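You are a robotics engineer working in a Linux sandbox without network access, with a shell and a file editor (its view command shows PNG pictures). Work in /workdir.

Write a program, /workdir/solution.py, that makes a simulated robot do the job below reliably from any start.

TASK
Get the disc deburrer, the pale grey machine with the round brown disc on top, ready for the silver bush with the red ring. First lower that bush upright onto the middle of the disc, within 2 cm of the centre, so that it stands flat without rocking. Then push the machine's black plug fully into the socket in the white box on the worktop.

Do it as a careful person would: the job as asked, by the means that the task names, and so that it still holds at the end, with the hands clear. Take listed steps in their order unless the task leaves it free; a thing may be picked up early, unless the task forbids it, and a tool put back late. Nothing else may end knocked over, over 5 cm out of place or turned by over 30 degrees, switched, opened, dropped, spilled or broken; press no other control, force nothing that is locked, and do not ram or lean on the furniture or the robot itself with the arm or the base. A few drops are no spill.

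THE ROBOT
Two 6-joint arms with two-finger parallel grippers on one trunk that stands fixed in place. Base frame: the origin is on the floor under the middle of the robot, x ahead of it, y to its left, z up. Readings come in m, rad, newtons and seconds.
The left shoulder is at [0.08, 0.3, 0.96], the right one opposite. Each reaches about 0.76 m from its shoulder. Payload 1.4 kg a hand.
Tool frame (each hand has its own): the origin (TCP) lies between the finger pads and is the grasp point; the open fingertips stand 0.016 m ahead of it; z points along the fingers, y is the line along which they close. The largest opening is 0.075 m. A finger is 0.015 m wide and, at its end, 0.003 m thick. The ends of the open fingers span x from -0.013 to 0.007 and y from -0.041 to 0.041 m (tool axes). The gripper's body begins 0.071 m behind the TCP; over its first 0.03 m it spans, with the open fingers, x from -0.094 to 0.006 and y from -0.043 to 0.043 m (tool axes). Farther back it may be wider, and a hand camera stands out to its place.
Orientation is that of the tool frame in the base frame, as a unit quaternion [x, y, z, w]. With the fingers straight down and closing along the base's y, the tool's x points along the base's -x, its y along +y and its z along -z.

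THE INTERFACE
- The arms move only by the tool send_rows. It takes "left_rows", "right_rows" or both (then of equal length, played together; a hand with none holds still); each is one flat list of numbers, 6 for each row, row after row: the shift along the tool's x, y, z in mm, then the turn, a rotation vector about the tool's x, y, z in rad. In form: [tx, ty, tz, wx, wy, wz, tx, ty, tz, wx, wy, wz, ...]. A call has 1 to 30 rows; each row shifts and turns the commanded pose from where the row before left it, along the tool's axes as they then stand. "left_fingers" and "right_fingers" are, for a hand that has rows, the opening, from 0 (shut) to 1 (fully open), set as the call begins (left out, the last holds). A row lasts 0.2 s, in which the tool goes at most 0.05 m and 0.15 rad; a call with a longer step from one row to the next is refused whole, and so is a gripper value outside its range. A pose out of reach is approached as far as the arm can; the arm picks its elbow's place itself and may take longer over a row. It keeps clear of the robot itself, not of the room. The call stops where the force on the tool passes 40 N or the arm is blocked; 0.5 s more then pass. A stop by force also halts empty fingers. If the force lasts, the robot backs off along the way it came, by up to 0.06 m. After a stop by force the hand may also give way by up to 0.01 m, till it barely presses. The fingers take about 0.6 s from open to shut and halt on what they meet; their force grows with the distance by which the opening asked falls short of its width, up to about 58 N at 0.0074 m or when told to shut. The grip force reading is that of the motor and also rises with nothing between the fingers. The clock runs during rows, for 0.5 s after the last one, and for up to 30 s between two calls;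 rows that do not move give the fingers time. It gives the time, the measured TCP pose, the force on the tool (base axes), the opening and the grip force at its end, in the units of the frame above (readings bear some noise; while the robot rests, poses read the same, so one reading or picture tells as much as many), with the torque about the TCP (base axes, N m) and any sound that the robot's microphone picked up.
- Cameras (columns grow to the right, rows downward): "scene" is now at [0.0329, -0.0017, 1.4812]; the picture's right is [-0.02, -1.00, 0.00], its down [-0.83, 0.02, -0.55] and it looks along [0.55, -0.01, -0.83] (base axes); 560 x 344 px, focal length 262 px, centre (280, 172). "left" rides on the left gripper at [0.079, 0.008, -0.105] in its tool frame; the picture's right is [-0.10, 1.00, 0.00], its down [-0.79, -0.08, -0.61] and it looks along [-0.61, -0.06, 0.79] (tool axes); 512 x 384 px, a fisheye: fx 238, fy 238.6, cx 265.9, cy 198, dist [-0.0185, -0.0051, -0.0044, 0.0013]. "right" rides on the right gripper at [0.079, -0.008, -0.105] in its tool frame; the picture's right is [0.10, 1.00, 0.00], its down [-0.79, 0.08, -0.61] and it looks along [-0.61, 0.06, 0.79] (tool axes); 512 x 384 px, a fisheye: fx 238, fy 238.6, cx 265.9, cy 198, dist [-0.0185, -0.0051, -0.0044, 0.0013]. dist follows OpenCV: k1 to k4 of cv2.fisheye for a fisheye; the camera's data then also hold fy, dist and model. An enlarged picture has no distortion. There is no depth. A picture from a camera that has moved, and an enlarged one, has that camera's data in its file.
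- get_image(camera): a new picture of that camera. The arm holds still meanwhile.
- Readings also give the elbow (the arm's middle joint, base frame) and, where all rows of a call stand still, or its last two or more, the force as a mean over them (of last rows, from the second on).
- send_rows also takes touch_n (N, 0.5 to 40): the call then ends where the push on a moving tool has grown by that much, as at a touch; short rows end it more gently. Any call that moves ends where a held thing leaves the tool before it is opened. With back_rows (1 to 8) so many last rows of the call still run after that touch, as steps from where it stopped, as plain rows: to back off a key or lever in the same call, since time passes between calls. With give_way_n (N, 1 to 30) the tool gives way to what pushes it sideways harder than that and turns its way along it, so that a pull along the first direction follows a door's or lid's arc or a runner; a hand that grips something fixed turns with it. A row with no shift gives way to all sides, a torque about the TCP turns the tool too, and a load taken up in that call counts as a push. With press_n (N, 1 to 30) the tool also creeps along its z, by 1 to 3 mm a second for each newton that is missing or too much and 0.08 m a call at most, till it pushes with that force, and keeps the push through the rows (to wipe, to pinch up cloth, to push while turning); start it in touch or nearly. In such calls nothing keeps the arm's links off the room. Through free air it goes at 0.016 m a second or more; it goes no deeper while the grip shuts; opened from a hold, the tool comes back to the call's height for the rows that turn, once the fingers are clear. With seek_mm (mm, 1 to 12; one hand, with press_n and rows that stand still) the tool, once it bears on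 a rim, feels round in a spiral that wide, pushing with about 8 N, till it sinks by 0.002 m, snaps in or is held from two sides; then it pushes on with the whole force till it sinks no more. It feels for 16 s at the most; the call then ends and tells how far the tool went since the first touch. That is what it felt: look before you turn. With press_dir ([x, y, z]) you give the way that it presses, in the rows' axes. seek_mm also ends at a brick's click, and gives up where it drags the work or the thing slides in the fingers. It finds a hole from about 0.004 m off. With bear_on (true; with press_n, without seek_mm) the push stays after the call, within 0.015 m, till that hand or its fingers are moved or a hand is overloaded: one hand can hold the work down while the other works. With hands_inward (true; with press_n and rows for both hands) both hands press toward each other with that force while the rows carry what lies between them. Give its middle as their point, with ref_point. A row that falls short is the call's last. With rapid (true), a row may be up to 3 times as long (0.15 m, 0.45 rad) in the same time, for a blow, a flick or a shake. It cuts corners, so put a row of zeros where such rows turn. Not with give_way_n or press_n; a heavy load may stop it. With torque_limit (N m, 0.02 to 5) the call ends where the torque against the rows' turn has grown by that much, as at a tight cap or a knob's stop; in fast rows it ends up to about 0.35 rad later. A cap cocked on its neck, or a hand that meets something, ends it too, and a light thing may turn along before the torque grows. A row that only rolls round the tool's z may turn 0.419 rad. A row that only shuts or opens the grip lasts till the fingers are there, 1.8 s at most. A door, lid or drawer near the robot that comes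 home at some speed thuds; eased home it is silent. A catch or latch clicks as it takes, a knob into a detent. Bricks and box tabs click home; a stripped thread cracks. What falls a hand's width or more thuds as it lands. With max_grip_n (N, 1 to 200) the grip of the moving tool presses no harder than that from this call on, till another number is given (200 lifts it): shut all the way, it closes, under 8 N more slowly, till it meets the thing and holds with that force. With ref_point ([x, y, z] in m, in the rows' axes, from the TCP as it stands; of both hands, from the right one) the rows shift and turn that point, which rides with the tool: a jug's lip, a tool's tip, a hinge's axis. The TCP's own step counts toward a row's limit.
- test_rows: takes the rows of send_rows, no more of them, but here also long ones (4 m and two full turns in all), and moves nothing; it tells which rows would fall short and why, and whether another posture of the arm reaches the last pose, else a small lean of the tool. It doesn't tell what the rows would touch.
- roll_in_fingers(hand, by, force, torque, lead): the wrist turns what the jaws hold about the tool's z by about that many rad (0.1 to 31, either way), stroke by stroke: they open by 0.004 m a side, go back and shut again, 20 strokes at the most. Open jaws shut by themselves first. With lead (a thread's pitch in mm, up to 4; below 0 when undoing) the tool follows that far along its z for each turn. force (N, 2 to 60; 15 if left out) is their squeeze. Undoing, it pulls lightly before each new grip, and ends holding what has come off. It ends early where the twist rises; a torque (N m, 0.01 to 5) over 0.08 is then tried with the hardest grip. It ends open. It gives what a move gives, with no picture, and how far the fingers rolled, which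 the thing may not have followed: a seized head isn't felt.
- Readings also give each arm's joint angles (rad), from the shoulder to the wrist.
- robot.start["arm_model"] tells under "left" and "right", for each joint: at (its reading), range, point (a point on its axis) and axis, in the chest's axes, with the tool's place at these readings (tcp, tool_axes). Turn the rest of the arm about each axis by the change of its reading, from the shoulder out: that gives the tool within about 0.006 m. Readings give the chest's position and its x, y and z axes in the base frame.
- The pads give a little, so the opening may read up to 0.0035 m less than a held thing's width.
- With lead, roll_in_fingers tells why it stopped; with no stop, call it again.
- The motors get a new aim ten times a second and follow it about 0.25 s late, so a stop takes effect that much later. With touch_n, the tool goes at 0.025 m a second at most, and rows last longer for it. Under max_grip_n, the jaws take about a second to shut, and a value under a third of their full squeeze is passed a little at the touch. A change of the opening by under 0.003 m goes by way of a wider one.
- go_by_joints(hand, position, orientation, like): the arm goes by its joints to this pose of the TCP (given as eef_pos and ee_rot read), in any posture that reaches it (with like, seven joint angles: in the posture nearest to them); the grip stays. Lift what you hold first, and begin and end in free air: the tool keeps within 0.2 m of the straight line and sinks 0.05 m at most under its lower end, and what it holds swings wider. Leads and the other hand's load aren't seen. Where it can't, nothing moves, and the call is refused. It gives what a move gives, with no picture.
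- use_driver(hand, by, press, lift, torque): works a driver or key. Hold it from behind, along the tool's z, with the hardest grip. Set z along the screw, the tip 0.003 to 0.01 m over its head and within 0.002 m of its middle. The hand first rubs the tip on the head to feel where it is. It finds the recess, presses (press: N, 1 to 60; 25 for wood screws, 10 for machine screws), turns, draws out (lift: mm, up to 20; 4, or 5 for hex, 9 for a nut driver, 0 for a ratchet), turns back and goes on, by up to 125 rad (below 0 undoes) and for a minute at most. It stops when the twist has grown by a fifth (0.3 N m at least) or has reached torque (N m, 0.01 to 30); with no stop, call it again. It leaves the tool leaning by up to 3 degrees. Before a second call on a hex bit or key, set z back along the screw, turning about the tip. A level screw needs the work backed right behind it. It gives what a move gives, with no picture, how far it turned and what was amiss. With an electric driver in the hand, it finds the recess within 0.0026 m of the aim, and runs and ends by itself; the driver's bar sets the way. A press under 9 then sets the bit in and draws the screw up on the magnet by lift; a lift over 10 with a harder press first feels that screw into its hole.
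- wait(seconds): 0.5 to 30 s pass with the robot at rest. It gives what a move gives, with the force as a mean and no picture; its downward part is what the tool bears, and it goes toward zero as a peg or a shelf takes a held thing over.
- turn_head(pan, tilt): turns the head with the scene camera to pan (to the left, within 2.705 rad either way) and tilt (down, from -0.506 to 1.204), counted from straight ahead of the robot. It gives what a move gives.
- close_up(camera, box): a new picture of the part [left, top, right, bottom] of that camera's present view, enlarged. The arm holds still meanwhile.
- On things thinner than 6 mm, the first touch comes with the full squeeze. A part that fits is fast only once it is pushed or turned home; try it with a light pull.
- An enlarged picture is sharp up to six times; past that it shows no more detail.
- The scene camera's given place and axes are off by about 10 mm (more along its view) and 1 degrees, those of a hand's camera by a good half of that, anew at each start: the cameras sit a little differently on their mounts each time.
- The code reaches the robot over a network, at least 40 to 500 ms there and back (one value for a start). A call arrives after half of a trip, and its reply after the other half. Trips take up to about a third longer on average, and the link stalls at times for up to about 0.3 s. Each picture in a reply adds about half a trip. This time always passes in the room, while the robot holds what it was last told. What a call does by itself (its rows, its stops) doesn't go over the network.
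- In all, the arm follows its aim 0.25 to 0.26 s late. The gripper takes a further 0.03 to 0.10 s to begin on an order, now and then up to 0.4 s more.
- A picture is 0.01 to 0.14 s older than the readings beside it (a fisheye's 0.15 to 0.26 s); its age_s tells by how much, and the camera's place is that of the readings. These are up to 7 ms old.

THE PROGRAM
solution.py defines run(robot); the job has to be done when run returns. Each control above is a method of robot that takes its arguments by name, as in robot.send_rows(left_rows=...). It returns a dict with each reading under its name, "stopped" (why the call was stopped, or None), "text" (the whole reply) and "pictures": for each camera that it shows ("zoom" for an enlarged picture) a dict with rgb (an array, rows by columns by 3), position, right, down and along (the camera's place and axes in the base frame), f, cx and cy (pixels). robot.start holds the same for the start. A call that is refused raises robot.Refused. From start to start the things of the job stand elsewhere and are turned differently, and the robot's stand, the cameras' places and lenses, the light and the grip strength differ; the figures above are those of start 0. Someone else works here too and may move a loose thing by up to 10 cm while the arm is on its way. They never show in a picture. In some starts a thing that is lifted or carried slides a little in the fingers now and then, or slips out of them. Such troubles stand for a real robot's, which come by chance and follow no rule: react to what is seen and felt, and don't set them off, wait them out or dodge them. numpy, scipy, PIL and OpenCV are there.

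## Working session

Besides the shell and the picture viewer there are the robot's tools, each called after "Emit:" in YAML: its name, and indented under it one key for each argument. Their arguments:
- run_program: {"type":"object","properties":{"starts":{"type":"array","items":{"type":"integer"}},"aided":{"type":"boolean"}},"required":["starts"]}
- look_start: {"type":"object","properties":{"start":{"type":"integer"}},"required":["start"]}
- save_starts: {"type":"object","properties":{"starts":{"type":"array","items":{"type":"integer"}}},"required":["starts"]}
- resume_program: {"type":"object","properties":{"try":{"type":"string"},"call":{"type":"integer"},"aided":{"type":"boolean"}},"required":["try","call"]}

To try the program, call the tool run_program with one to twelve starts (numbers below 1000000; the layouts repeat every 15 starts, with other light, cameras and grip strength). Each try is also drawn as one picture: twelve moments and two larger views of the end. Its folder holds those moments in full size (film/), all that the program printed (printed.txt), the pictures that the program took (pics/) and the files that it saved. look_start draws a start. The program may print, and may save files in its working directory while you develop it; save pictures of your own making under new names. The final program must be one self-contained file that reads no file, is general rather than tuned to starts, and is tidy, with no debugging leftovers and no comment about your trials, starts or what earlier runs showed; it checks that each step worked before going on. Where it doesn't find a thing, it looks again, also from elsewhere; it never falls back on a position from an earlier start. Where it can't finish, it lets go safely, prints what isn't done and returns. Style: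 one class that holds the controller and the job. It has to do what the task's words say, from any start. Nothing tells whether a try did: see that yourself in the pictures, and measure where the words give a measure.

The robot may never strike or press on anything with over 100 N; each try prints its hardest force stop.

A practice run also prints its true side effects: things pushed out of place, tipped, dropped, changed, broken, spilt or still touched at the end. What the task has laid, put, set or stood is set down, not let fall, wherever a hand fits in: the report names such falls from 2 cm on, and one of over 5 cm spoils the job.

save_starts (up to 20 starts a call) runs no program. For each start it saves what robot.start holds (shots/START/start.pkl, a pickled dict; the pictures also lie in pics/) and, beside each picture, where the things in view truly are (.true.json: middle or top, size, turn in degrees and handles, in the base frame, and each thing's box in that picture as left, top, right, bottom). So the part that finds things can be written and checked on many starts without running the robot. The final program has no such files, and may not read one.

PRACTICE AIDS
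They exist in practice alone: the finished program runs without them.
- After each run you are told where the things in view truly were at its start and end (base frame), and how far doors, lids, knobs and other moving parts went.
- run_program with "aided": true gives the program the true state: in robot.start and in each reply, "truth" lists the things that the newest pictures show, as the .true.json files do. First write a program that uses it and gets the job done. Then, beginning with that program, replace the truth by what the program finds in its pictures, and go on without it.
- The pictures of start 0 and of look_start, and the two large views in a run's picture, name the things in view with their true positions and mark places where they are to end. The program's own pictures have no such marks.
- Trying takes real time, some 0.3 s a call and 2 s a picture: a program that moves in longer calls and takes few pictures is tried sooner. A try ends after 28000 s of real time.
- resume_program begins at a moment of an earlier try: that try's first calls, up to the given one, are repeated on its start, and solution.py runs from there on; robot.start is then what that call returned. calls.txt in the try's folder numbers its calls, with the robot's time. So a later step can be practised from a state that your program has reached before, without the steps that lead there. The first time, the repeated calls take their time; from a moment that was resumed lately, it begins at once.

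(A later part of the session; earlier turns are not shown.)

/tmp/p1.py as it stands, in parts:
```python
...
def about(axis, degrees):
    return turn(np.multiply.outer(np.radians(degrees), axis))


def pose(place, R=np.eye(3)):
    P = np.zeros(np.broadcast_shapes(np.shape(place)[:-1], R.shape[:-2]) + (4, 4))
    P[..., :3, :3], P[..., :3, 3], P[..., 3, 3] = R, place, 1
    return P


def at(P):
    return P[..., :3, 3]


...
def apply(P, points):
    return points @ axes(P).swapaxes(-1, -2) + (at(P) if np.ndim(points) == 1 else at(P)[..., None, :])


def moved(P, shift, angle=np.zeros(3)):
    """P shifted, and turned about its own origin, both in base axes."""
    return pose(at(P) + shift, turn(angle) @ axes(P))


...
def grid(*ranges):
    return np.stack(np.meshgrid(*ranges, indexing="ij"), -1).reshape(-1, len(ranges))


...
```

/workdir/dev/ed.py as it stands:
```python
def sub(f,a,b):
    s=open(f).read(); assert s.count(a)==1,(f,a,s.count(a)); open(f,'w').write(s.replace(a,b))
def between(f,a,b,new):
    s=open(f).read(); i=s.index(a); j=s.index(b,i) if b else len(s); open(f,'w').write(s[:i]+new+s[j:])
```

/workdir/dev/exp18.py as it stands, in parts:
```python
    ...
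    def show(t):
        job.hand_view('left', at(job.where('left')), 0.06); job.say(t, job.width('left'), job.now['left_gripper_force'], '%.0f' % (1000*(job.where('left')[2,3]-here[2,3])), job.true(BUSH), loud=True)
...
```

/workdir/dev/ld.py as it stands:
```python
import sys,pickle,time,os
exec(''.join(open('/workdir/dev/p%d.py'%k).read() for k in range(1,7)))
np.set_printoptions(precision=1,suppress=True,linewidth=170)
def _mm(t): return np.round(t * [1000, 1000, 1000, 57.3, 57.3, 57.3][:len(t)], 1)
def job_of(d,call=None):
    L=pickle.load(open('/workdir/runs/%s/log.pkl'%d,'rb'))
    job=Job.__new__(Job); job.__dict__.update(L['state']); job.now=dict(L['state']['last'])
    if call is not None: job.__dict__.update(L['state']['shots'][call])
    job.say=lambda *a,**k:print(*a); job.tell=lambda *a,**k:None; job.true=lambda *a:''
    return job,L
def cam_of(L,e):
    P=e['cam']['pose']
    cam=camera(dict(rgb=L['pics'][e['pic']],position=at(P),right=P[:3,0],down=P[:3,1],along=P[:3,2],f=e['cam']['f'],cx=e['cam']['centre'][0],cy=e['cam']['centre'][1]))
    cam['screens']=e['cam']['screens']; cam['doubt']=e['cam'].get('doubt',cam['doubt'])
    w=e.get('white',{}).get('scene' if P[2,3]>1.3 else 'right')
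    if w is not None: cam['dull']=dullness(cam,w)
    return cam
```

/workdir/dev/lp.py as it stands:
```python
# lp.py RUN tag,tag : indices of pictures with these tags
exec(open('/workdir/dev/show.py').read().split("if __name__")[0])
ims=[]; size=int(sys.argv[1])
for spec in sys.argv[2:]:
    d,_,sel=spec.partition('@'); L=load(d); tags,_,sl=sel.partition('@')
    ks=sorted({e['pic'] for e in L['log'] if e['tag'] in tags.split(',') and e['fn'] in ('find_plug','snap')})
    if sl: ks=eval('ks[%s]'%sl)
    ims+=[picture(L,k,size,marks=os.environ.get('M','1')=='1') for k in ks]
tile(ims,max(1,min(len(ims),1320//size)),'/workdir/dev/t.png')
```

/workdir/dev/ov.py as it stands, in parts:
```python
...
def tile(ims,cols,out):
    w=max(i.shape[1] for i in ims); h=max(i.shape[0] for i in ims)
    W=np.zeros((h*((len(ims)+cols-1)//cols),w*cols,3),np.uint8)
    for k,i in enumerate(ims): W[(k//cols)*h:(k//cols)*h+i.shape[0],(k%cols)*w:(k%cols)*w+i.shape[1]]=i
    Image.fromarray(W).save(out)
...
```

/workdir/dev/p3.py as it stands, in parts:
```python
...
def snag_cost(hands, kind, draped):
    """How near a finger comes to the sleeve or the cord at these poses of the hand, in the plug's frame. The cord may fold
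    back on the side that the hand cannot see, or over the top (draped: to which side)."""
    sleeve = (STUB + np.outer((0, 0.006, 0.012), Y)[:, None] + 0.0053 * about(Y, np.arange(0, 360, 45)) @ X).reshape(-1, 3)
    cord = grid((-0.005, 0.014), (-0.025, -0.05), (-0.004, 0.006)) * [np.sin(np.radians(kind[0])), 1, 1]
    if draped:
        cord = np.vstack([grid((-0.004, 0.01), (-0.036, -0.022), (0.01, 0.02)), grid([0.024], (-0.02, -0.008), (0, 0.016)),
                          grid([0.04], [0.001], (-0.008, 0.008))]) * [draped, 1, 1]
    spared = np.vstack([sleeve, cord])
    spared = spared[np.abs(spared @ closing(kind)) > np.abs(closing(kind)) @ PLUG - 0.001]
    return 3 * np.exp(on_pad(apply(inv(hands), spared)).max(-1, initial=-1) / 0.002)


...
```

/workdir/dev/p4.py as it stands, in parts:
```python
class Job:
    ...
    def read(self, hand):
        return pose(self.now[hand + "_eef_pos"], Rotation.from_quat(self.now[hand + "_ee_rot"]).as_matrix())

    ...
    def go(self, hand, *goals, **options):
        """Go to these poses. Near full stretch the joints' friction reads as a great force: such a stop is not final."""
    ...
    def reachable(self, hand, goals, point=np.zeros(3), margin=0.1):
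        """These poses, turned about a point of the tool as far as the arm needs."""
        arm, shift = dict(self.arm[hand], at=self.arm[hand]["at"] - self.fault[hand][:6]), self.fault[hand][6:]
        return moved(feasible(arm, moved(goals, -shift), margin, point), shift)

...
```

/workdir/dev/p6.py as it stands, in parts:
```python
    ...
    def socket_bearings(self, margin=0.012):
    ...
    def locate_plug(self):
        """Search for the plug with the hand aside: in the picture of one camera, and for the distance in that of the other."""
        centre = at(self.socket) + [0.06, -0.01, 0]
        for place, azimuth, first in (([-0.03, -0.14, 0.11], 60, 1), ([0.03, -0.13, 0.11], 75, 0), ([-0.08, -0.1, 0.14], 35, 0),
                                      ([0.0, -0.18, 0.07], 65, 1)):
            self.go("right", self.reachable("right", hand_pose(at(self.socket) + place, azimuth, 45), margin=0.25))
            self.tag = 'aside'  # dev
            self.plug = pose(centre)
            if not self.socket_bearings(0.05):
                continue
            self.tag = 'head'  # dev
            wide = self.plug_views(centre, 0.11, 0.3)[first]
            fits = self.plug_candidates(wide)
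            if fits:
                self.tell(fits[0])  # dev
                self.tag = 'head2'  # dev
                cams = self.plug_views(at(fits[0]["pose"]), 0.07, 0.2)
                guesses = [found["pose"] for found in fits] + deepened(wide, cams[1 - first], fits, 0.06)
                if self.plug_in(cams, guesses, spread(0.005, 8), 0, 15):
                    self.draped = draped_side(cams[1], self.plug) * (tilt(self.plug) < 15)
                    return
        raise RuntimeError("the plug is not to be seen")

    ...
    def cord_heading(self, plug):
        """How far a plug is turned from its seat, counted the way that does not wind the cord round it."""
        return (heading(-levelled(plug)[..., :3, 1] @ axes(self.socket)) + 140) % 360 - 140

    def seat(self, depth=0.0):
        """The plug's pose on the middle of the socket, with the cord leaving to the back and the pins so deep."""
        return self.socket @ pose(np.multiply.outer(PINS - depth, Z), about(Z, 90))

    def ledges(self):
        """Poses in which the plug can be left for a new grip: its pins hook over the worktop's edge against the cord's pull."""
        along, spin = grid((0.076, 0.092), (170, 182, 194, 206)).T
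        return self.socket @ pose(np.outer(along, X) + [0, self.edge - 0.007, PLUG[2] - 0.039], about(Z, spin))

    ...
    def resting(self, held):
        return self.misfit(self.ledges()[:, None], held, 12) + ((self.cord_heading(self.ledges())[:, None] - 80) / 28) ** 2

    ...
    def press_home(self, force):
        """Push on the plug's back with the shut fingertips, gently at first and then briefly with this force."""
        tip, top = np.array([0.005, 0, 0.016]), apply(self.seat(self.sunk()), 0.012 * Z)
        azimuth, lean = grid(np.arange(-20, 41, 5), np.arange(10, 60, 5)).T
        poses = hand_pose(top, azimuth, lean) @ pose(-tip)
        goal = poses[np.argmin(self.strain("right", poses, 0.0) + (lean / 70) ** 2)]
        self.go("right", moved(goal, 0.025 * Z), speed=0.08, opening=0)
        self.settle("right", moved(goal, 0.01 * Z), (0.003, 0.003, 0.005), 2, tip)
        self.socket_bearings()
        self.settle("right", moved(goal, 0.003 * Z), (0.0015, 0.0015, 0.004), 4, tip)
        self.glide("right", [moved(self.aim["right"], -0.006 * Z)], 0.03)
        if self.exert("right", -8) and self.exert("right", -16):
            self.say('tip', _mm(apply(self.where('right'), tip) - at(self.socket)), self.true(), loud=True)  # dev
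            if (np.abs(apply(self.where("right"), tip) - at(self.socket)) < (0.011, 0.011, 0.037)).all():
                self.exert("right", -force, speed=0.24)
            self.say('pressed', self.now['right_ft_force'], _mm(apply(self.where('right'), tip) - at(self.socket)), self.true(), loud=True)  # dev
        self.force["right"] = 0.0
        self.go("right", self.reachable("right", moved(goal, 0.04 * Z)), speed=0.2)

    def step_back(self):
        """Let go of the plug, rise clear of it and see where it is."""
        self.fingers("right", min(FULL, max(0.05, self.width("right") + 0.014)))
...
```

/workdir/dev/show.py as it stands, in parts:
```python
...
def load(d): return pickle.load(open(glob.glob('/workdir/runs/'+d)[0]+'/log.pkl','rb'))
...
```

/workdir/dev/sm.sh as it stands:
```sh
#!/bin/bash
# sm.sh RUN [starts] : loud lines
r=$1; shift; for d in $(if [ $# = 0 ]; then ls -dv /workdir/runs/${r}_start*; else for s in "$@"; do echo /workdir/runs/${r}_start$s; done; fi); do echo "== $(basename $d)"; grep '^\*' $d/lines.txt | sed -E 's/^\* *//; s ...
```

View /workdir/dev/t.png

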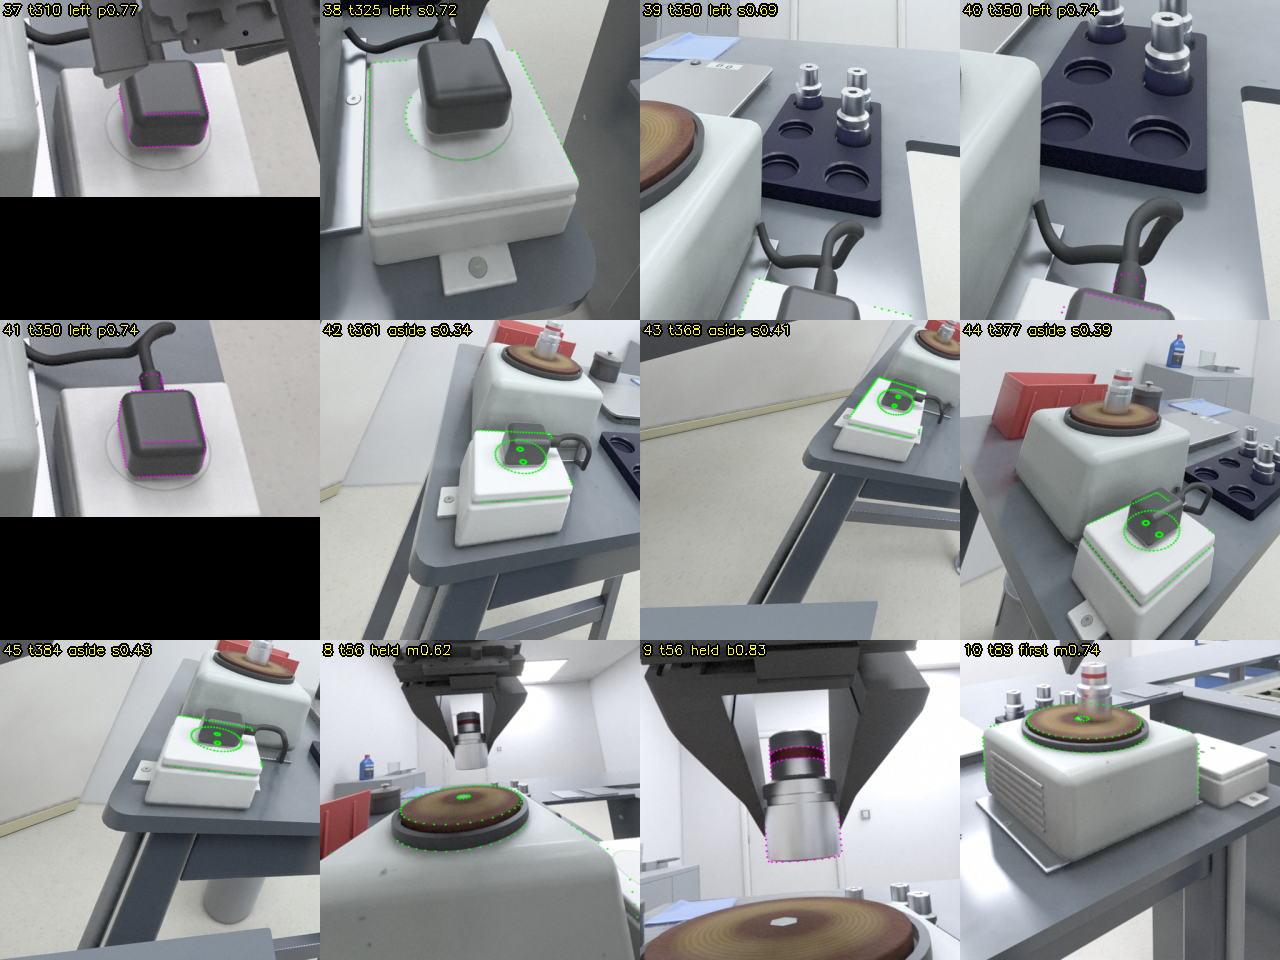

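```bash
cd /workdir/dev; export OMP_NUM_THREADS=1; cat mv.py; python3 mv.py 076_start23 325 365; sed -n '147,155p' ../runs/076_start23/calls.txt | cut -c1-400
```

```text
import sys,pickle,numpy as np
np.set_printoptions(precision=1,suppress=True,linewidth=170)
L=pickle.load(open('/workdir/runs/%s/log.pkl'%sys.argv[1],'rb')); a,b=float(sys.argv[2]),float(sys.argv[3])
S=L['state']['socket'][:3,3]
for hand,aim,read,where,q,f,w,t in L['state']['moves']:
    if a<=t<=b: print('%.1f'%t,hand[0],'aim',(aim[:3,3]-S)*1000,'read',(read[:3,3]-S)*1000,'lead',(aim[:3,3]-read[:3,3])*1000,'elbow %.2f'%q[2],'f',np.array(f),'w %.1f'%(w*1000))
327.3 r aim [ 4.1 19.4 56.1] read [ 3.9 20.4 53.2] lead [ 0.2 -1.   2.9] elbow 1.04 f [4.3 1.4 1.9] w 0.0
328.9 r aim [ 4.1 19.4 50.1] read [ 3.9 20.1 52.9] lead [ 0.2 -0.7 -2.8] elbow 1.06 f [5.3 2.7 3.6] w 0.0
330.5 r aim [-12.1  14.5  19.5] read [ 3.  20.5 49.6] lead [-15.1  -6.  -30.1] elbow 1.08 f [3.4 0.9 9.4] w 0.0
332.2 r aim [-28.4   9.4 -10.9] read [ 1.6 21.  45.6] lead [-30.  -11.6 -56.5] elbow 1.08 f [ 1.1  0.7 16.2] w 0.0
334.0 r aim [-62.2  -1.2 -68.2] read [-0.6 20.8 29.4] lead [-61.6 -22.  -97.7] elbow 1.07 f [-4.6 -1.4 27.3] w 0.0
338.1 r aim [ 3.5 20.  90.2] read [  3.8  20.6 192.2] lead [  -0.3   -0.6 -102. ] elbow 1.03 f [ 0.3 -0.1 -2.7] w 0.0
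340.4 r aim [ 3.5 20.  90.2] read [  4.1  20.6 197. ] lead [  -0.6   -0.6 -106.8] elbow 1.03 f [ 1.8 -0.5 -0.9] w 49.6
343.4 r aim [  4.2  18.3 205.8] read [-36.3   3.9 305.2] lead [ 40.5  14.3 -99.4] elbow 1.27 f [4.2 2.3 5.2] w 49.6
347.6 r aim [-6.6 19.7 87.1] read [ -5.5  18.6 200.8] lead [  -1.1    1.1 -113.7] elbow 1.61 f [-1.3 -0.2  0. ] w 59.7
359.6 r aim [ -27.2 -127.1  114.3] read [ -31.7 -128.1  194.2] lead [  4.5   1.  -79.9] elbow 1.65 f [-4.3  3.4 -3. ] w 59.7
147 330.5 s send_rows
148 332.2 s send_rows
149 334.0 s send_rows
150 338.1 s send_rows
151 340.4 s send_rows
152 343.4 s send_rows
153 347.6 s send_rows
154 349.8 s wait
155 350.3 s close_up
```

```bash
cd /workdir/dev; export OMP_NUM_THREADS=1; cat > /tmp/e3.py <<'EOF'
exec(open('ed.py').read())
sub('p6.py','''        self.go("right", self.reachable("right", moved(goal, 0.04 * Z)), speed=0.2)
''','''        self.go("right", self.reachable("right", moved(goal, 0.04 * Z)), speed=0.2)
        if norm(at(self.aim["right"]) - at(self.read("right"))) > 0.025:       # the robot has dropped some of the lead by itself
            self.aim["right"] = self.read("right")
''')
sub('p6.py','''            self.plug = pose(centre)
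            if not self.socket_bearings(0.05):
                continue
''','''            if not self.socket_bearings(0.05):
                self.plug = self.seat(0.01)       # it may be hiding the holes
                continue
            self.plug = pose(centre)
''')
EOF
python3 /tmp/e3.py; M=0 python3 lp.py 440 '076_start56@head,head2,hover,low,at@:9'
```

```text
(no output)
```

View /workdir/dev/t.png

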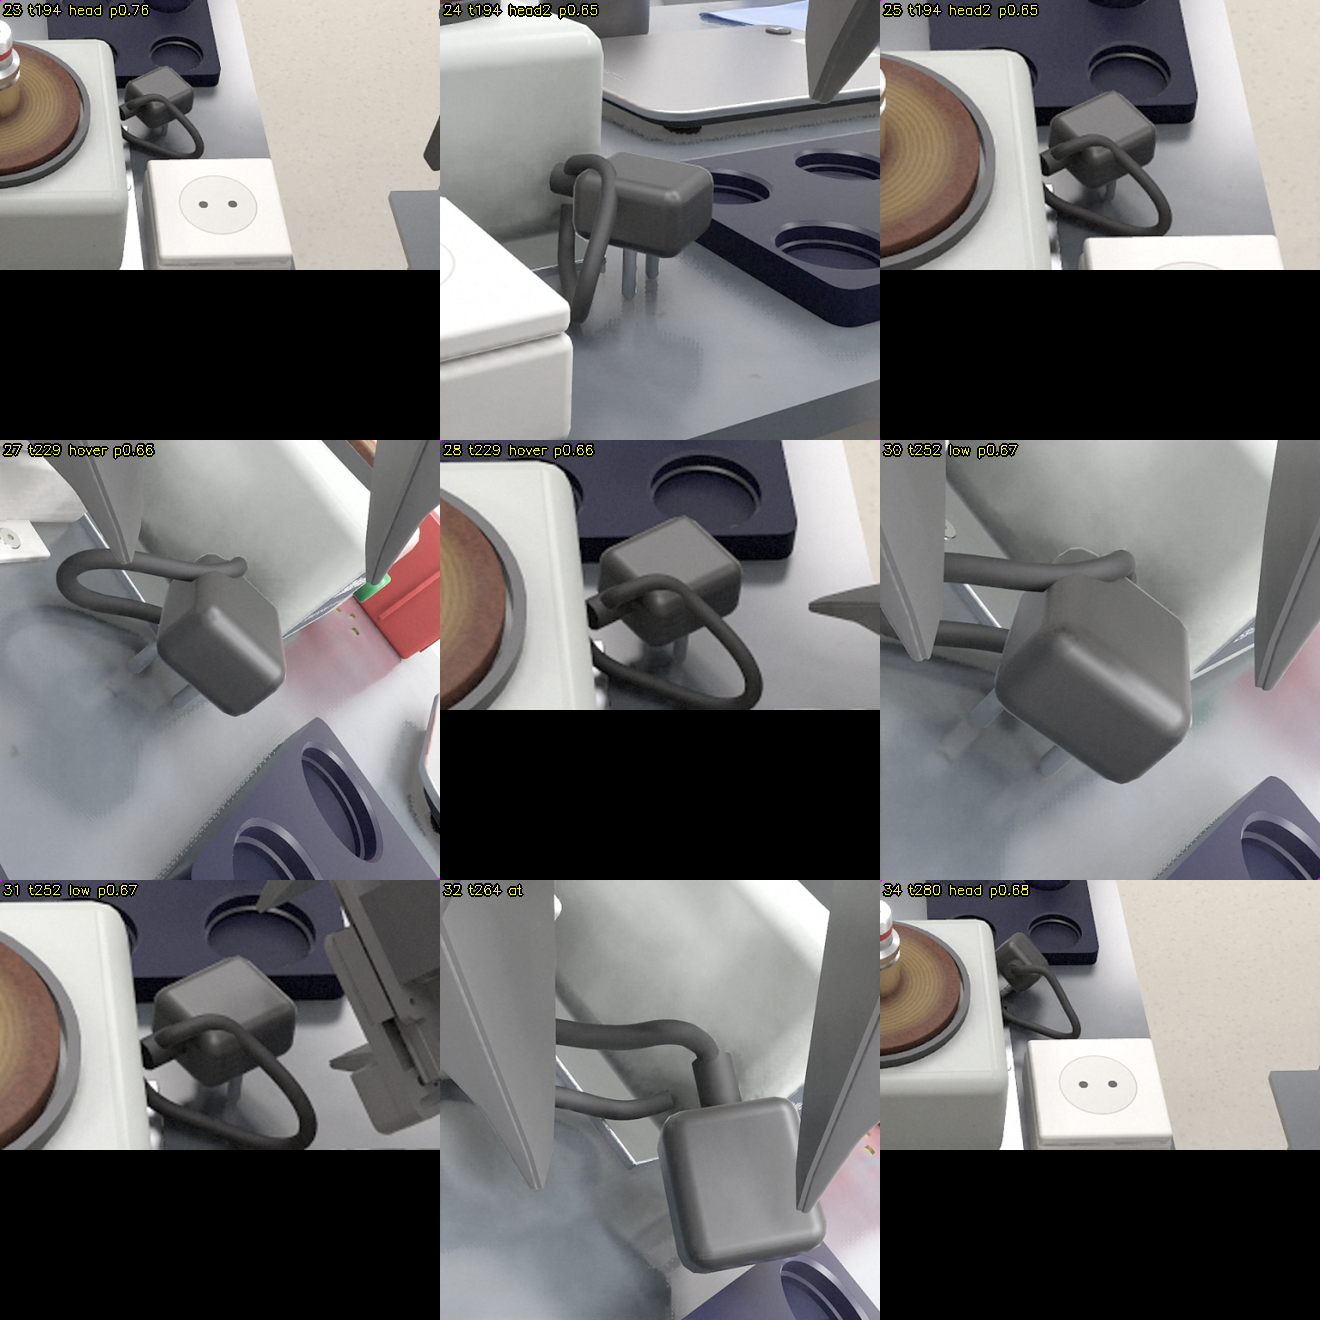

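```bash
cd /workdir/dev; ls -d ../runs/*_start11 ../runs/*_start26 ../runs/*_start41 | tr '\n' ' '; for r in 058 059 063 065 069 072; do for d in ../runs/${r}_start11 ../runs/${r}_start26; do [ -f $d/lines.txt ] && { echo == $d; grep '^\*' $d/lines.txt | grep -v "bush\|in hand\|low T\|down \[" | sed -E 's/ +/ /g; s/\. / /g' | cut -c1-150 | head -14; }; done; done; python3 - <<'EOF'
import pickle,numpy as np
L=pickle.load(open('/workdir/runs/076_start56/log.pkl','rb'))
seen=None
for e in L['log']:
    for t in e['truth']:
        if 'cord' in t['name'] and str(t.get('corners'))!=seen and e['t']<300: seen=str(t.get('corners')); print(e['t'],t)
EOF
```

```text
../runs/004_start11 ../runs/012_start26 ../runs/028_start11 ../runs/029_start11 ../runs/031_start11 ../runs/048_start11 ../runs/049_start11 ../runs/053_start11 ../runs/054_start11 ../runs/055_start11 ../runs/056_start11 ../runs/057_start11 ../runs/058_start11 ../runs/059_start11 ../runs/061_start11 ../runs/067_start11 ../runs/068_start11 ../runs/069_start11 ../runs/070_start11 ../runs/072_start11 ../runs/076_start26 == ../runs/058_start11
* 63 122.3 plan e 122 swivel -53 lean 50 h -6 yaw 0 roll 10 az 68 open 68 gap 4.4 short 0.0 seat 0.56 cost 2.59 [0.6 0.5 4.6] 18109
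* 70 142.6 plan e 122 swivel -53 lean 50 h -6 yaw 0 roll 5 az 68 open 67 gap 5.3 short 0.6 seat 0.56 cost 2.48 [0.6 0.5 4.6] 18116
* 84 176.4 width 53.6 for 52.8 TRUE [111 29 -17.] yaw -146.0 tilt 4
* 87 183.8 seating 1.45
*105 243.0 stand TRUE [121 37 9.] yaw -147.0 tilt 15
*106 244.9 open TRUE [105 23 -5.] yaw -141.0 tilt 8
*116 268.1 sunk -0.0
*116 268.1 plan e 102 swivel -64 lean 70 h -7 yaw 0 roll 25 az 49 open 68 gap -0.4 short 8.6 seat 5.55 cost 31.83 [ 0.8 0.4 -1.7] 18736
*122 312.3 plan e 107 swivel -64 lean 70 h -7 yaw 0 roll 25 az 53 open 68 gap 0.4 short 13.4 seat 5.57 cost 56.89 [ 0.8 0.4 -1.7] 18062
*133 341.1 width 0.0 for 50.9 TRUE [ 87 9 -21.] yaw 59.0 tilt 90
*134 343.2 open TRUE [ 82 11 -18.] yaw 102.0 tilt 90
*143 365.7 GAVE UP the plug is not to be seen
== ../runs/059_start11
* 70 144.1 PINCH 33 42 20 short 1.1 gap -3.8
* 82 164.8 behind TRUE [125 49 -14.] yaw -126.0 tilt 68
* 84 168.0 at [ -1.4 -20.5 8.2 -0.3 0.4 -1.2] TRUE [125 49 -14.] yaw -126.0 tilt 68
* 87 172.5 shut 0: 3.8 F57 TRUE [136 57 -17.] yaw -116.0 tilt 61
* 90 178.4 lift 3.8 TRUE [132 52 1.] yaw -131.0 tilt 64
== ../runs/069_start11
* 64 124.6 plan e 123 swivel -62 lean 55 h -5 yaw 0 roll 0 az 60 open 67 slant 0.6 gap -1.5 short 0.0 seat 1.40 cost 5.29 [-2.1 -4.4 9.9] 6282
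* 70 143.4 plan e 123 swivel -62 lean 55 h -5 yaw 0 roll 0 az 60 open 67 slant 0.6 gap 0.1 short 0.0 seat 1.39 cost 4.85 [-2.1 -4.4 9.9] 6278
* 82 171.0 at [-0.3 0.5 -1.1] TRUE [109 26 -18.] yaw -148.0 tilt 0
* 85 175.1 width 57.0 for 57.3 TRUE [111 27 -18.] yaw -148.0 tilt 1
* 88 179.8 seating 0.97
* 89 184.6 SEND right False stopped in row 1 (right hand): the held thing left the tool; the commanded pose is no []
* 98 212.0 open TRUE [107 34 -19.] yaw -116.0 tilt 43
*108 233.6 sunk -0.0
*108 233.6 plan e 167 swivel -66 lean 35 h -2 yaw 0 roll 20 az 89 open 75 slant 0.4 gap -17.3 short 20.5 seat 1.59 cost 145.18 [-2.7 -5.1 15.1] 1528
*116 283.7 open TRUE [107 34 -19.] yaw -116.0 tilt 43
*127 303.8 sunk -0.0
*127 303.8 plan e 167 swivel -66 lean 35 h -2 yaw 0 roll 20 az 89 open 75 slant 0.4 gap -15.4 short 20.6 seat 1.59 cost 135.86 [-2.7 -5.1 15.1] 1528
*133 339.3 plan e 177 swivel -66 lean 35 h -2 yaw 0 roll 20 az 95 open 75 slant 0.2 gap -17.0 short 19.0 seat 1.59 cost 127.38 [-2.7 -5.1 15.1] 1528
*141 357.5 open TRUE [107 34 -19.] yaw -116.0 tilt 43
== ../runs/072_start11
* 16 20.8 plan e 121 kind (0, -32) lean 25 yaw 0 roll 5 az 120 open 56 slant 0.6 gap 2.3 pads 1.9 seat 1.2 cost 4.52 [ 4 10.4 6.3]
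* 23 63.5 plan e 123 kind (0, -32) lean 25 yaw -6 roll 5 az 114 open 59 slant 0.6 gap 2.3 pads 2.1 seat 1.2 cost 4.58 [4.4 8.6 7 ]
* 39 106.0 at [4.9 1.4 2.5] TRUE [136 70 -13.] yaw -148.0 tilt 94
* 42 110.4 width 4.9 for 42.7 TRUE [133 66 -20.] yaw -153.0 tilt 90
* 43 112.3 open TRUE [135 68 -16.] yaw -110.0 tilt 80
* 65 182.2 GAVE UP the plug is not to be seen
1.3 {'name': 'disc deburrer cord', 'centre': [0.642, -0.119, 0.892], 'corners': [[0.627, -0.146, 0.883], [0.628, -0.147, 0.89], [0.655, -0.088, 0.89], [0.655, -0.088, 0.89]], 'top_z': 0.914}
263.6 {'name': 'disc deburrer cord', 'centre': [0.643, -0.12, 0.891], 'corners': [[0.624, -0.145, 0.88], [0.626, -0.145, 0.887], [0.662, -0.1, 0.909], [0.655, -0.088, 0.89]], 'top_z': 0.916}
279.6 {'name': 'disc deburrer cord', 'centre': [0.642, -0.12, 0.896], 'corners': [[0.623, -0.144, 0.886], [0.623, -0.144, 0.886], [0.661, -0.101, 0.913], [0.655, -0.088, 0.89]], 'top_z': 0.922}ls: cannot access '../runs/*_start41': No such file or directory
```

```bash
cd /workdir/dev; export OMP_NUM_THREADS=1; python3 - <<'EOF'
exec(open('/workdir/dev/show.py').read().split("if __name__")[0])
for d in ('058_start11','069_start11'):
    L=load(d); print(d,sorted({(e['pic'],e['tag'],round(e['t'])) for e in L['log'] if 135<e['t']<275}))
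EOF
```

```text
058_start11 [(15, 'hover', 143), (16, 'hover', 143), (17, 'low', 159), (18, 'low', 159), (19, 'at', 174), (20, 'lifted', 184), (21, 'over', 212), (22, 'over', 212), (23, 'over', 212), (24, 'left', 259), (25, 'left', 259), (26, 'aside', 268), (27, 'head', 268), (28, 'head2', 268)]
069_start11 [(15, 'hover', 143), (16, 'hover', 143), (17, 'low', 158), (18, 'low', 158), (19, 'at', 173), (20, 'lifted', 180), (21, 'over', 209), (22, 'left', 225), (23, 'left', 225), (24, 'aside', 234), (25, 'head', 234), (26, 'head2', 234)]
```

```bash
cd /workdir/dev; export OMP_NUM_THREADS=1; python3 - <<'EOF'
exec(open('/workdir/dev/show.py').read().split("if __name__")[0])
ims=[]
for d,ks in (('058_start11',(16,18,19,20,22,23)),('069_start11',(17,19,20))):
    L=load(d)
    for k in ks:
        im=gam(L['pics'][k],0.7); im=im if im.shape[0]==344 else im[::-1,::-1]
        im=cv2.resize(im,None,fx=420/im.shape[1],fy=420/im.shape[1],interpolation=cv2.INTER_AREA).copy(); cv2.putText(im,d+' %d'%k,(3,14),0,0.45,(255,255,0),1); ims.append(im)
tile(ims,3,'t.png')
EOF
```

```text
(no output)
```

View /workdir/dev/t.png

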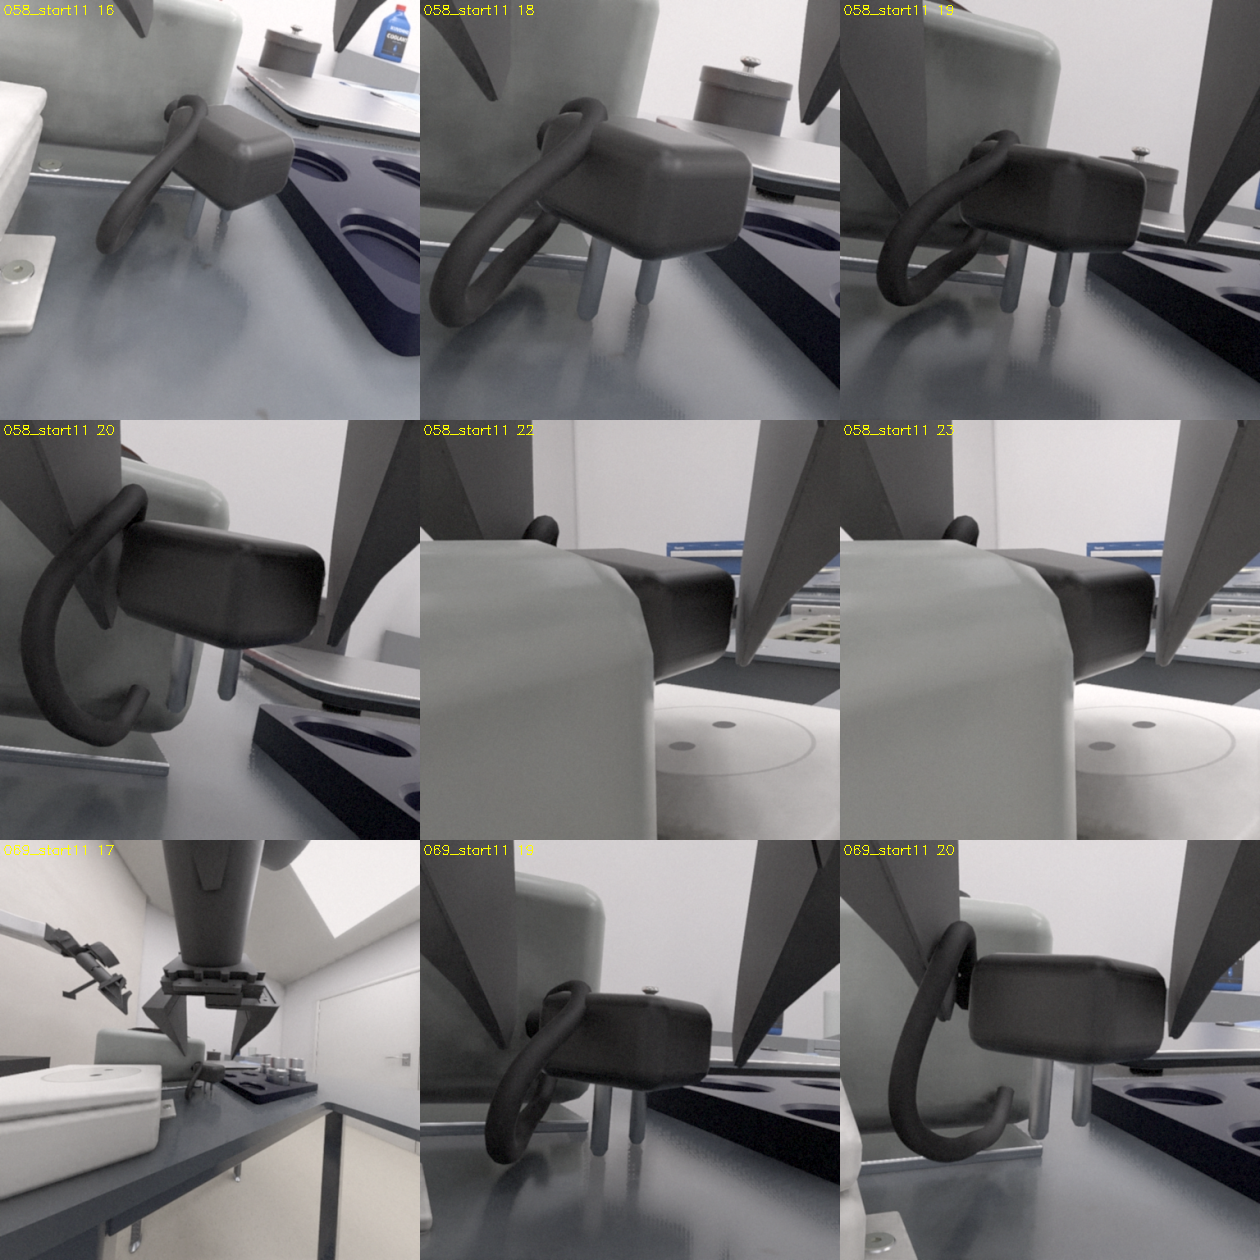

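```bash
cd /workdir/dev; export OMP_NUM_THREADS=1; python3 - <<'EOF'
exec(open('ld.py').read())
for d in ('076_start56','076_start53','076_start59','076_start50'):
    L=pickle.load(open('/workdir/runs/%s/log.pkl'%d,'rb'))
    T={t['name']:t for t in L['log'][0]['truth']}; p=T['disc deburrer plug']; c=T['disc deburrer cord']
    P=pose(np.array(p['centre'])+0.0103*Z,about(Z,p['yaw']))
    print(d,np.round(apply(inv(P),np.array(c['corners']))*1000).tolist(),c['top_z']-P[2,3])
EOF
for s in 59 29 58 53; do W=130 bash sm.sh 076 $s | grep -v "bush\|in hand\|low T\|down \[\|tip \[\|pressed\|snap\| open T"; done; W=130 bash sm.sh 073 5 | grep "plan\|stand\|sunk\|width"
```

```text
076_start56 [[46.0, 1.0, -18.0], [46.0, 2.0, -11.0], [-8.0, -34.0, -11.0], [-8.0, -34.0, -11.0]] 0.012700000000000045
076_start53 [[0.0, -31.0, 4.0], [4.0, -0.0, -15.0], [-56.0, -34.0, -12.0], [-56.0, -34.0, -12.0]] 0.012700000000000045
076_start59 [[3.0, -32.0, -2.0], [3.0, -32.0, -2.0], [-86.0, 31.0, -11.0], [-86.0, 31.0, -11.0]] 0.012700000000000045
076_start50 [[-3.0, -67.0, 21.0], [-0.0, -30.0, 2.0], [-71.0, -36.0, -11.0], [-71.0, -36.0, -11.0]] 0.02070000000000005
== 076_start59
69 plan e 193 kind (180, 0) lean 20 yaw -6 roll 0 az 6 open 58 slant 0 cost 4.75 [0 13.2 6.7]
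75 plan e 193 kind (180, 0) lean 20 yaw -6 roll -0 az 7 open 58 slant 0 cost 4.53 [0 13.2 6.7]
89 at [0.6 0.4 3.3] T [87 -32 -18] yaw -77 tilt 7
92 width 35.5 for 35.4 T [95 -32 -18] yaw -81 tilt 11
97 seating 176.37 resting 0.60
112 stand T [77 -64 -31] yaw -178 tilt 6
122 sunk 0 T [66 -64 -42] yaw -170 tilt 30
122 plan e 100 kind (0, 0) lean 15 yaw -0 roll 5 az 95 open 56 slant 0.2 cost 0.91 [-0 10.9 9.3]
128 plan e 100 kind (0, 0) lean 15 yaw -0 roll 5 az 96 open 56 slant 0.2 cost 0.81 [-0 10.9 9.3]
138 at [-0.9 -0.8 0.8] T [66 -64 -42] yaw -170 tilt 30
141 width 35.8 for 35.4 T [65 -65 -39] yaw -171 tilt 30
146 seating 0.03 resting 0.34
165 aimed [-0.2 -0.6 3.1] T [2 -2 23] yaw 90 tilt 1
172 slid [-0.3 -0.5 -0.1] T [3 -2 22] yaw 90 tilt 1
179 pushed [1.6 -1.2 1 ] sunk -2.2 elbow 1.26 T [4 -1 22] yaw 89 tilt 1
185 slid [-2.4 -0.6 -4 ] T [0 0 16] yaw 90 tilt 1
192 pushed [-1.7 -0 -11.8] sunk 13.2 elbow 1.30 T [0 0 9] yaw 90 tilt 1
199 sunk 13.3 T [0 0 9] yaw 90 tilt 1
216 sunk 18.8 T [0 0 3] yaw 90 tilt 0
216 DONE T [0 0 3] yaw 90 tilt 0
== 076_start29
24 failed 0.0499 T [-77 166 29] yaw 68 tilt 0
84 plan e 193 kind (180, 0) lean 20 yaw -6 roll 0 az 7 open 58 slant 0 cost 5.04 [0 13.2 6.7]
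91 plan e 193 kind (180, 0) lean 20 yaw -6 roll 0 az 7 open 58 slant 0 cost 4.72 [0 13.2 6.7]
105 at [1 0.2 2.9] T [87 -32 -18] yaw -77 tilt 7
108 width 35.4 for 35.4 T [97 -31 -17] yaw -82 tilt 12
113 seating 202.24 resting 0.69
128 stand T [78 -61 -29] yaw -177 tilt 7
138 sunk 0 T [68 -63 -42] yaw -173 tilt 30
138 plan e 98 kind (0, 0) lean 5 yaw 0 roll -0 az 96 open 54 slant 0.1 cost 0.97 [-0 10.2 8.6]
144 plan e 99 kind (0, 0) lean 5 yaw 0 roll 5 az 95 open 56 slant 0.2 cost 0.89 [-0 10.2 8.6]
154 at [0.7 -0.4 0.3] T [68 -63 -42] yaw -173 tilt 30
157 width 36.5 for 35.4 T [70 -63 -42] yaw -172 tilt 30
162 seating 0.49 resting 0.76
186 aimed [-1.3 0.1 3.7] T [-4 0 27] yaw 89 tilt 1
194 slid [1.1 -0.1 -6.5] T [0 0 18] yaw 89 tilt 1
201 pushed [3 0.8 -8.8] sunk 5.8 elbow 0.70 T [0 0 15] yaw 90 tilt 2
208 sunk 7.6 T [1 1 15] yaw 90 tilt 4
226 sunk 19.9 T [0 0 3] yaw 90 tilt 0
226 DONE T [0 0 3] yaw 90 tilt 0
== 076_start58
67 plan e -86 kind (90, 0) lean 40 yaw -0 roll -0 az 5 open 58 slant 0.4 cost 4.39 [-22.9 0 6.8]
73 plan e -87 kind (90, 0) lean 45 yaw -0 roll -0 az 4 open 58 slant 0.3 cost 4.55 [-24.4 0 6.3]
86 at [-1.5 -1.8 -3 ] T [106 -4 -18] yaw 3 tilt 1
89 width 39.1 for 39.4 T [105 -3 -17] yaw 3 tilt 1
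94 seating 3.37 resting 58.83
119 aimed [-8.7 -0.6 0.6] T [-11 -2 22] yaw 88 tilt 9
122 right False the force on the tool passed its limit at 40 N (the r []
127 slid [12.2 0 8.6] T [5 -1 29] yaw 89 tilt 14
133 pushed [0.5 -0.2 -4 ] sunk 3.9 elbow 0.59 T [-4 0 17] yaw 89 tilt 11
139 pushed [0.5 -0.4 -3.2] sunk 3 elbow 0.60 T [-4 0 18] yaw 89 tilt 11
154 sunk -0 T [5 -1 23] yaw 41 tilt 32
154 plan e -45 kind (0, 0) lean 30 yaw 0 roll -0 az -48 open 54 slant 0.4 cost 1.03 [-0 10.7 8.6]
162 plan e -45 kind (0, 0) lean 30 yaw -0 roll 0 az -49 open 54 slant 0.4 cost 0.66 [-0 10.7 8.6]
173 at [-0.5 -0.1 -0 ] T [5 -1 23] yaw 41 tilt 32
176 width 35.5 for 35.4 T [5 -1 23] yaw 41 tilt 32
181 seating 0.04 resting 6.16
202 aimed [0.7 -0.6 3.5] T [1 -1 26] yaw 90 tilt 1
210 slid [-1 -0.1 -8.5] T [0 0 15] yaw 90 tilt 1
217 pushed [-0.4 -0.8 -13.4] sunk 13.6 elbow 0.98 T [0 0 8] yaw 90 tilt 1
224 sunk 14 T [0 0 9] yaw 90 tilt 1
242 sunk 19.2 T [0 0 3] yaw 90 tilt 0
242 DONE T [0 0 3] yaw 90 tilt 0
== 076_start53
66 plan e 136 kind (-53, 0) lean 45 yaw -0 roll 5 az 83 open 71 slant 0 cost 2.97 [4 3 15.7]
72 plan e 136 kind (-53, 0) lean 45 yaw 0 roll 5 az 83 open 68 slant 0 cost 3.03 [5.1 3.8 14.3]
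88 at [3.5 0.8 -0.2] T [85 -5 -17] yaw -133 tilt 5
91 width 53.1 for 52.8 T [80 -4 -15] yaw -134 tilt 3
96 seating 0.23 resting 0.98
121 aimed [-0.5 -0.3 3.7] T [0 -1 24] yaw 90 tilt 2
129 slid [-0.9 0.3 -5.6] T [0 0 16] yaw 90 tilt 1
136 pushed [-1 4.9 -13.9] sunk 14.5 elbow 1.05 T [0 0 9] yaw 90 tilt 2
143 sunk 13.3 T [0 0 9] yaw 90 tilt 2
160 sunk 18.8 T [0 0 3] yaw 90 tilt 0
160 DONE T [0 0 3] yaw 90 tilt 0
17 plan e 140 kind (221, 0) lean 45 yaw 0 roll 0 az 2 open 72 slant 0 cost 5.16 [2.9 -3.3 11.4]
25 plan e 141 kind (221, 0) lean 45 yaw -0 roll 0 az 3 open 72 slant 0 cost 4.99 [2.9 -3.3 11.4]
51 sunk -0 T [81 -19 -18] yaw -129 tilt 1
51 plan e 140 kind (228, 0) lean 45 yaw 0 roll 0 az 9 open 72 slant 0 cost 5.75 [3.7 -3.3 16.8]
58 plan e 140 kind (228, 0) lean 45 yaw 0 roll 0 az 9 open 72 slant 0 cost 5.56 [3.7 -3.3 16.8]
73 width 52.6 for 53 T [80 -18 -17] yaw -128 tilt 0
91 stand T [78 -66 -35] yaw -156 tilt 1
101 sunk 0 T [81 -62 -37] yaw -147 tilt 8
101 plan e 122 kind (0, -32) lean 35 yaw -18 roll 10 az 98 open 69 slant 0.7 cost 6.20 [2.3 5.9 3.7]
108 plan e 123 kind (0, -32) lean 35 yaw -18 roll 5 az 99 open 70 slant 0.6 cost 5.80 [2.3 5.9 3.7]
126 width 42.7 for 42.7 T [79 -62 -37] yaw -157 tilt 13
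144 stand T [77 -62 -37] yaw -155 tilt 4
153 sunk 0 T [78 -63 -37] yaw -148 tilt 10
153 plan e 120 kind (0, -32) lean 35 yaw -18 roll 5 az 97 open 70 slant 0.6 cost 6.41 [2.3 5.9 3.7]
160 plan e 121 kind (0, -32) lean 35 yaw -18 roll 5 az 97 open 70 slant 0.6 cost 5.97 [3.8 5.4 6 ]
175 width 42.5 for 42.7 T [78 -63 -38] yaw -159 tilt 17
213 pushed 10 [-9 -5.7 -0.3] sunk 0 T [-11 -6 21] yaw 91 tilt 9
237 stand T [75 -63 -33] yaw -155 tilt 5
247 sunk 0 T [73 -66 -44] yaw -169 tilt 29
247 plan e 102 kind (-48, 0) lean 30 yaw 0 roll 10 az 54 open 75 slant 0.6 cost 8.62 [3.1 2.8 15.8]
255 plan e 102 kind (-48, 0) lean 30 yaw 0 roll 10 az 54 open 75 slant 0.6 cost 8.86 [2.4 2.1 18.1]
270 width 54.1 for 53 T [72 -66 -43] yaw -170 tilt 29
307 sunk 0 T [-20 -25 21] yaw 124 tilt 11
307 plan e 33 kind (0, 0) lean 40 yaw 0 roll 0 az 34 open 54 slant 0 cost 0.76 [-0 11.2 7.9]
313 plan e 34 kind (0, 0) lean 45 yaw -0 roll 0 az 34 open 54 slant 0 cost 0.69 [-0 6.4 6.3]
327 width 35.2 for 35.4 T [-20 -25 21] yaw 124 tilt 11
362 pushed 10 [0 -0.2 -11.7] sunk 11.7 T [0 0 10] yaw 89 tilt 1
369 sunk 12.2 T [-1 0 10] yaw 90 tilt 3
386 sunk 19 T [0 0 3] yaw 90 tilt 0
```

```bash
cd /workdir/dev; export OMP_NUM_THREADS=1; cat > /tmp/e4.py <<'EOF'
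exec(open('ed.py').read())
between('p3.py','''        cord = np.vstack([grid((-0.004, 0.01)''','''    spared = np.vstack''','''        arc = grid((-0.004, 0.01), (-0.036, -0.022), (0.01, 0.02))
        strand = np.linspace([0.02, -0.008, 0.011], [0.046, 0.002, -0.011], 4)[:, None] + grid([0], (-0.004, 0.006), (-0.005, 0.005))
        cord = np.vstack([arc, *strand]) * [draped, 1, 1]
''')
sub('p6.py','((self.cord_heading(self.ledges())[:, None] - 80) / 28) ** 2','((self.cord_heading(self.ledges())[:, None] - 85) / 13) ** 2')
sub('p6.py','grid((0.076, 0.092), (170, 182, 194, 206))','grid((0.072, 0.088), (172, 180, 188, 198))')
EOF
python3 /tmp/e4.py; timeout 500 python3 t_plan.py 5 8 11 14 5h 11h 13 1| sort -n | cut -c1-150
```

```text
time 7.3
  1 plan e -99 kind (90, 0) lean 45 yaw 0 roll 5 az -9 open 60 slant 0.1 gap 1.9 pads 1.5 seat 4.1 cost 6.50 [-24.4   0.   10.3]
  5 plan e 141 kind (233, 0) lean 50 yaw 0 roll -5 az 14 open 74 slant 0.1 gap 17.4 pads 2.2 ledge 4.6 cost 7.20 [ 2.8 -2.1 14.8]
 5h plan e 90 kind (-41, 0) lean 35 yaw -0 roll 10 az 49 open 75 slant 0.3 gap 0.5 pads 1.8 seat 1.4 cost 5.75 [ 3.6  4.1 15.1]
  8 plan e 137 kind (-48, 0) lean 35 yaw -0 roll 5 az 90 open 68 slant 0.1 gap 2.0 pads 1.1 seat 0.0 cost 2.41 [ 4.   3.6 15.1]
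 11 plan e 122 kind (-53, 0) lean 55 yaw -0 roll 5 az 68 open 74 slant 0.4 gap 11.1 pads 1.8 seat 0.9 cost 3.17 [ 5.3  4.  14.1]
11h plan e 90 kind (-48, 0) lean 30 yaw -0 roll -0 az 44 open 69 slant 0.3 gap 7.0 pads 1.0 seat 0.1 cost 1.56 [ 3.7  3.3 13.1]
 13 plan e -87 kind (90, 0) lean 40 yaw -0 roll 0 az 3 open 58 slant 0.4 gap 15.2 pads 1.2 seat 3.4 cost 4.86 [-23.4   0.    4. ]
 14 plan e 193 kind (270, 0) lean 5 yaw -6 roll 10 az 98 open 56 slant 0.2 gap 1.0 pads 2.4 seat 0.3 cost 4.94 [-17.8   0.    8.4]
```

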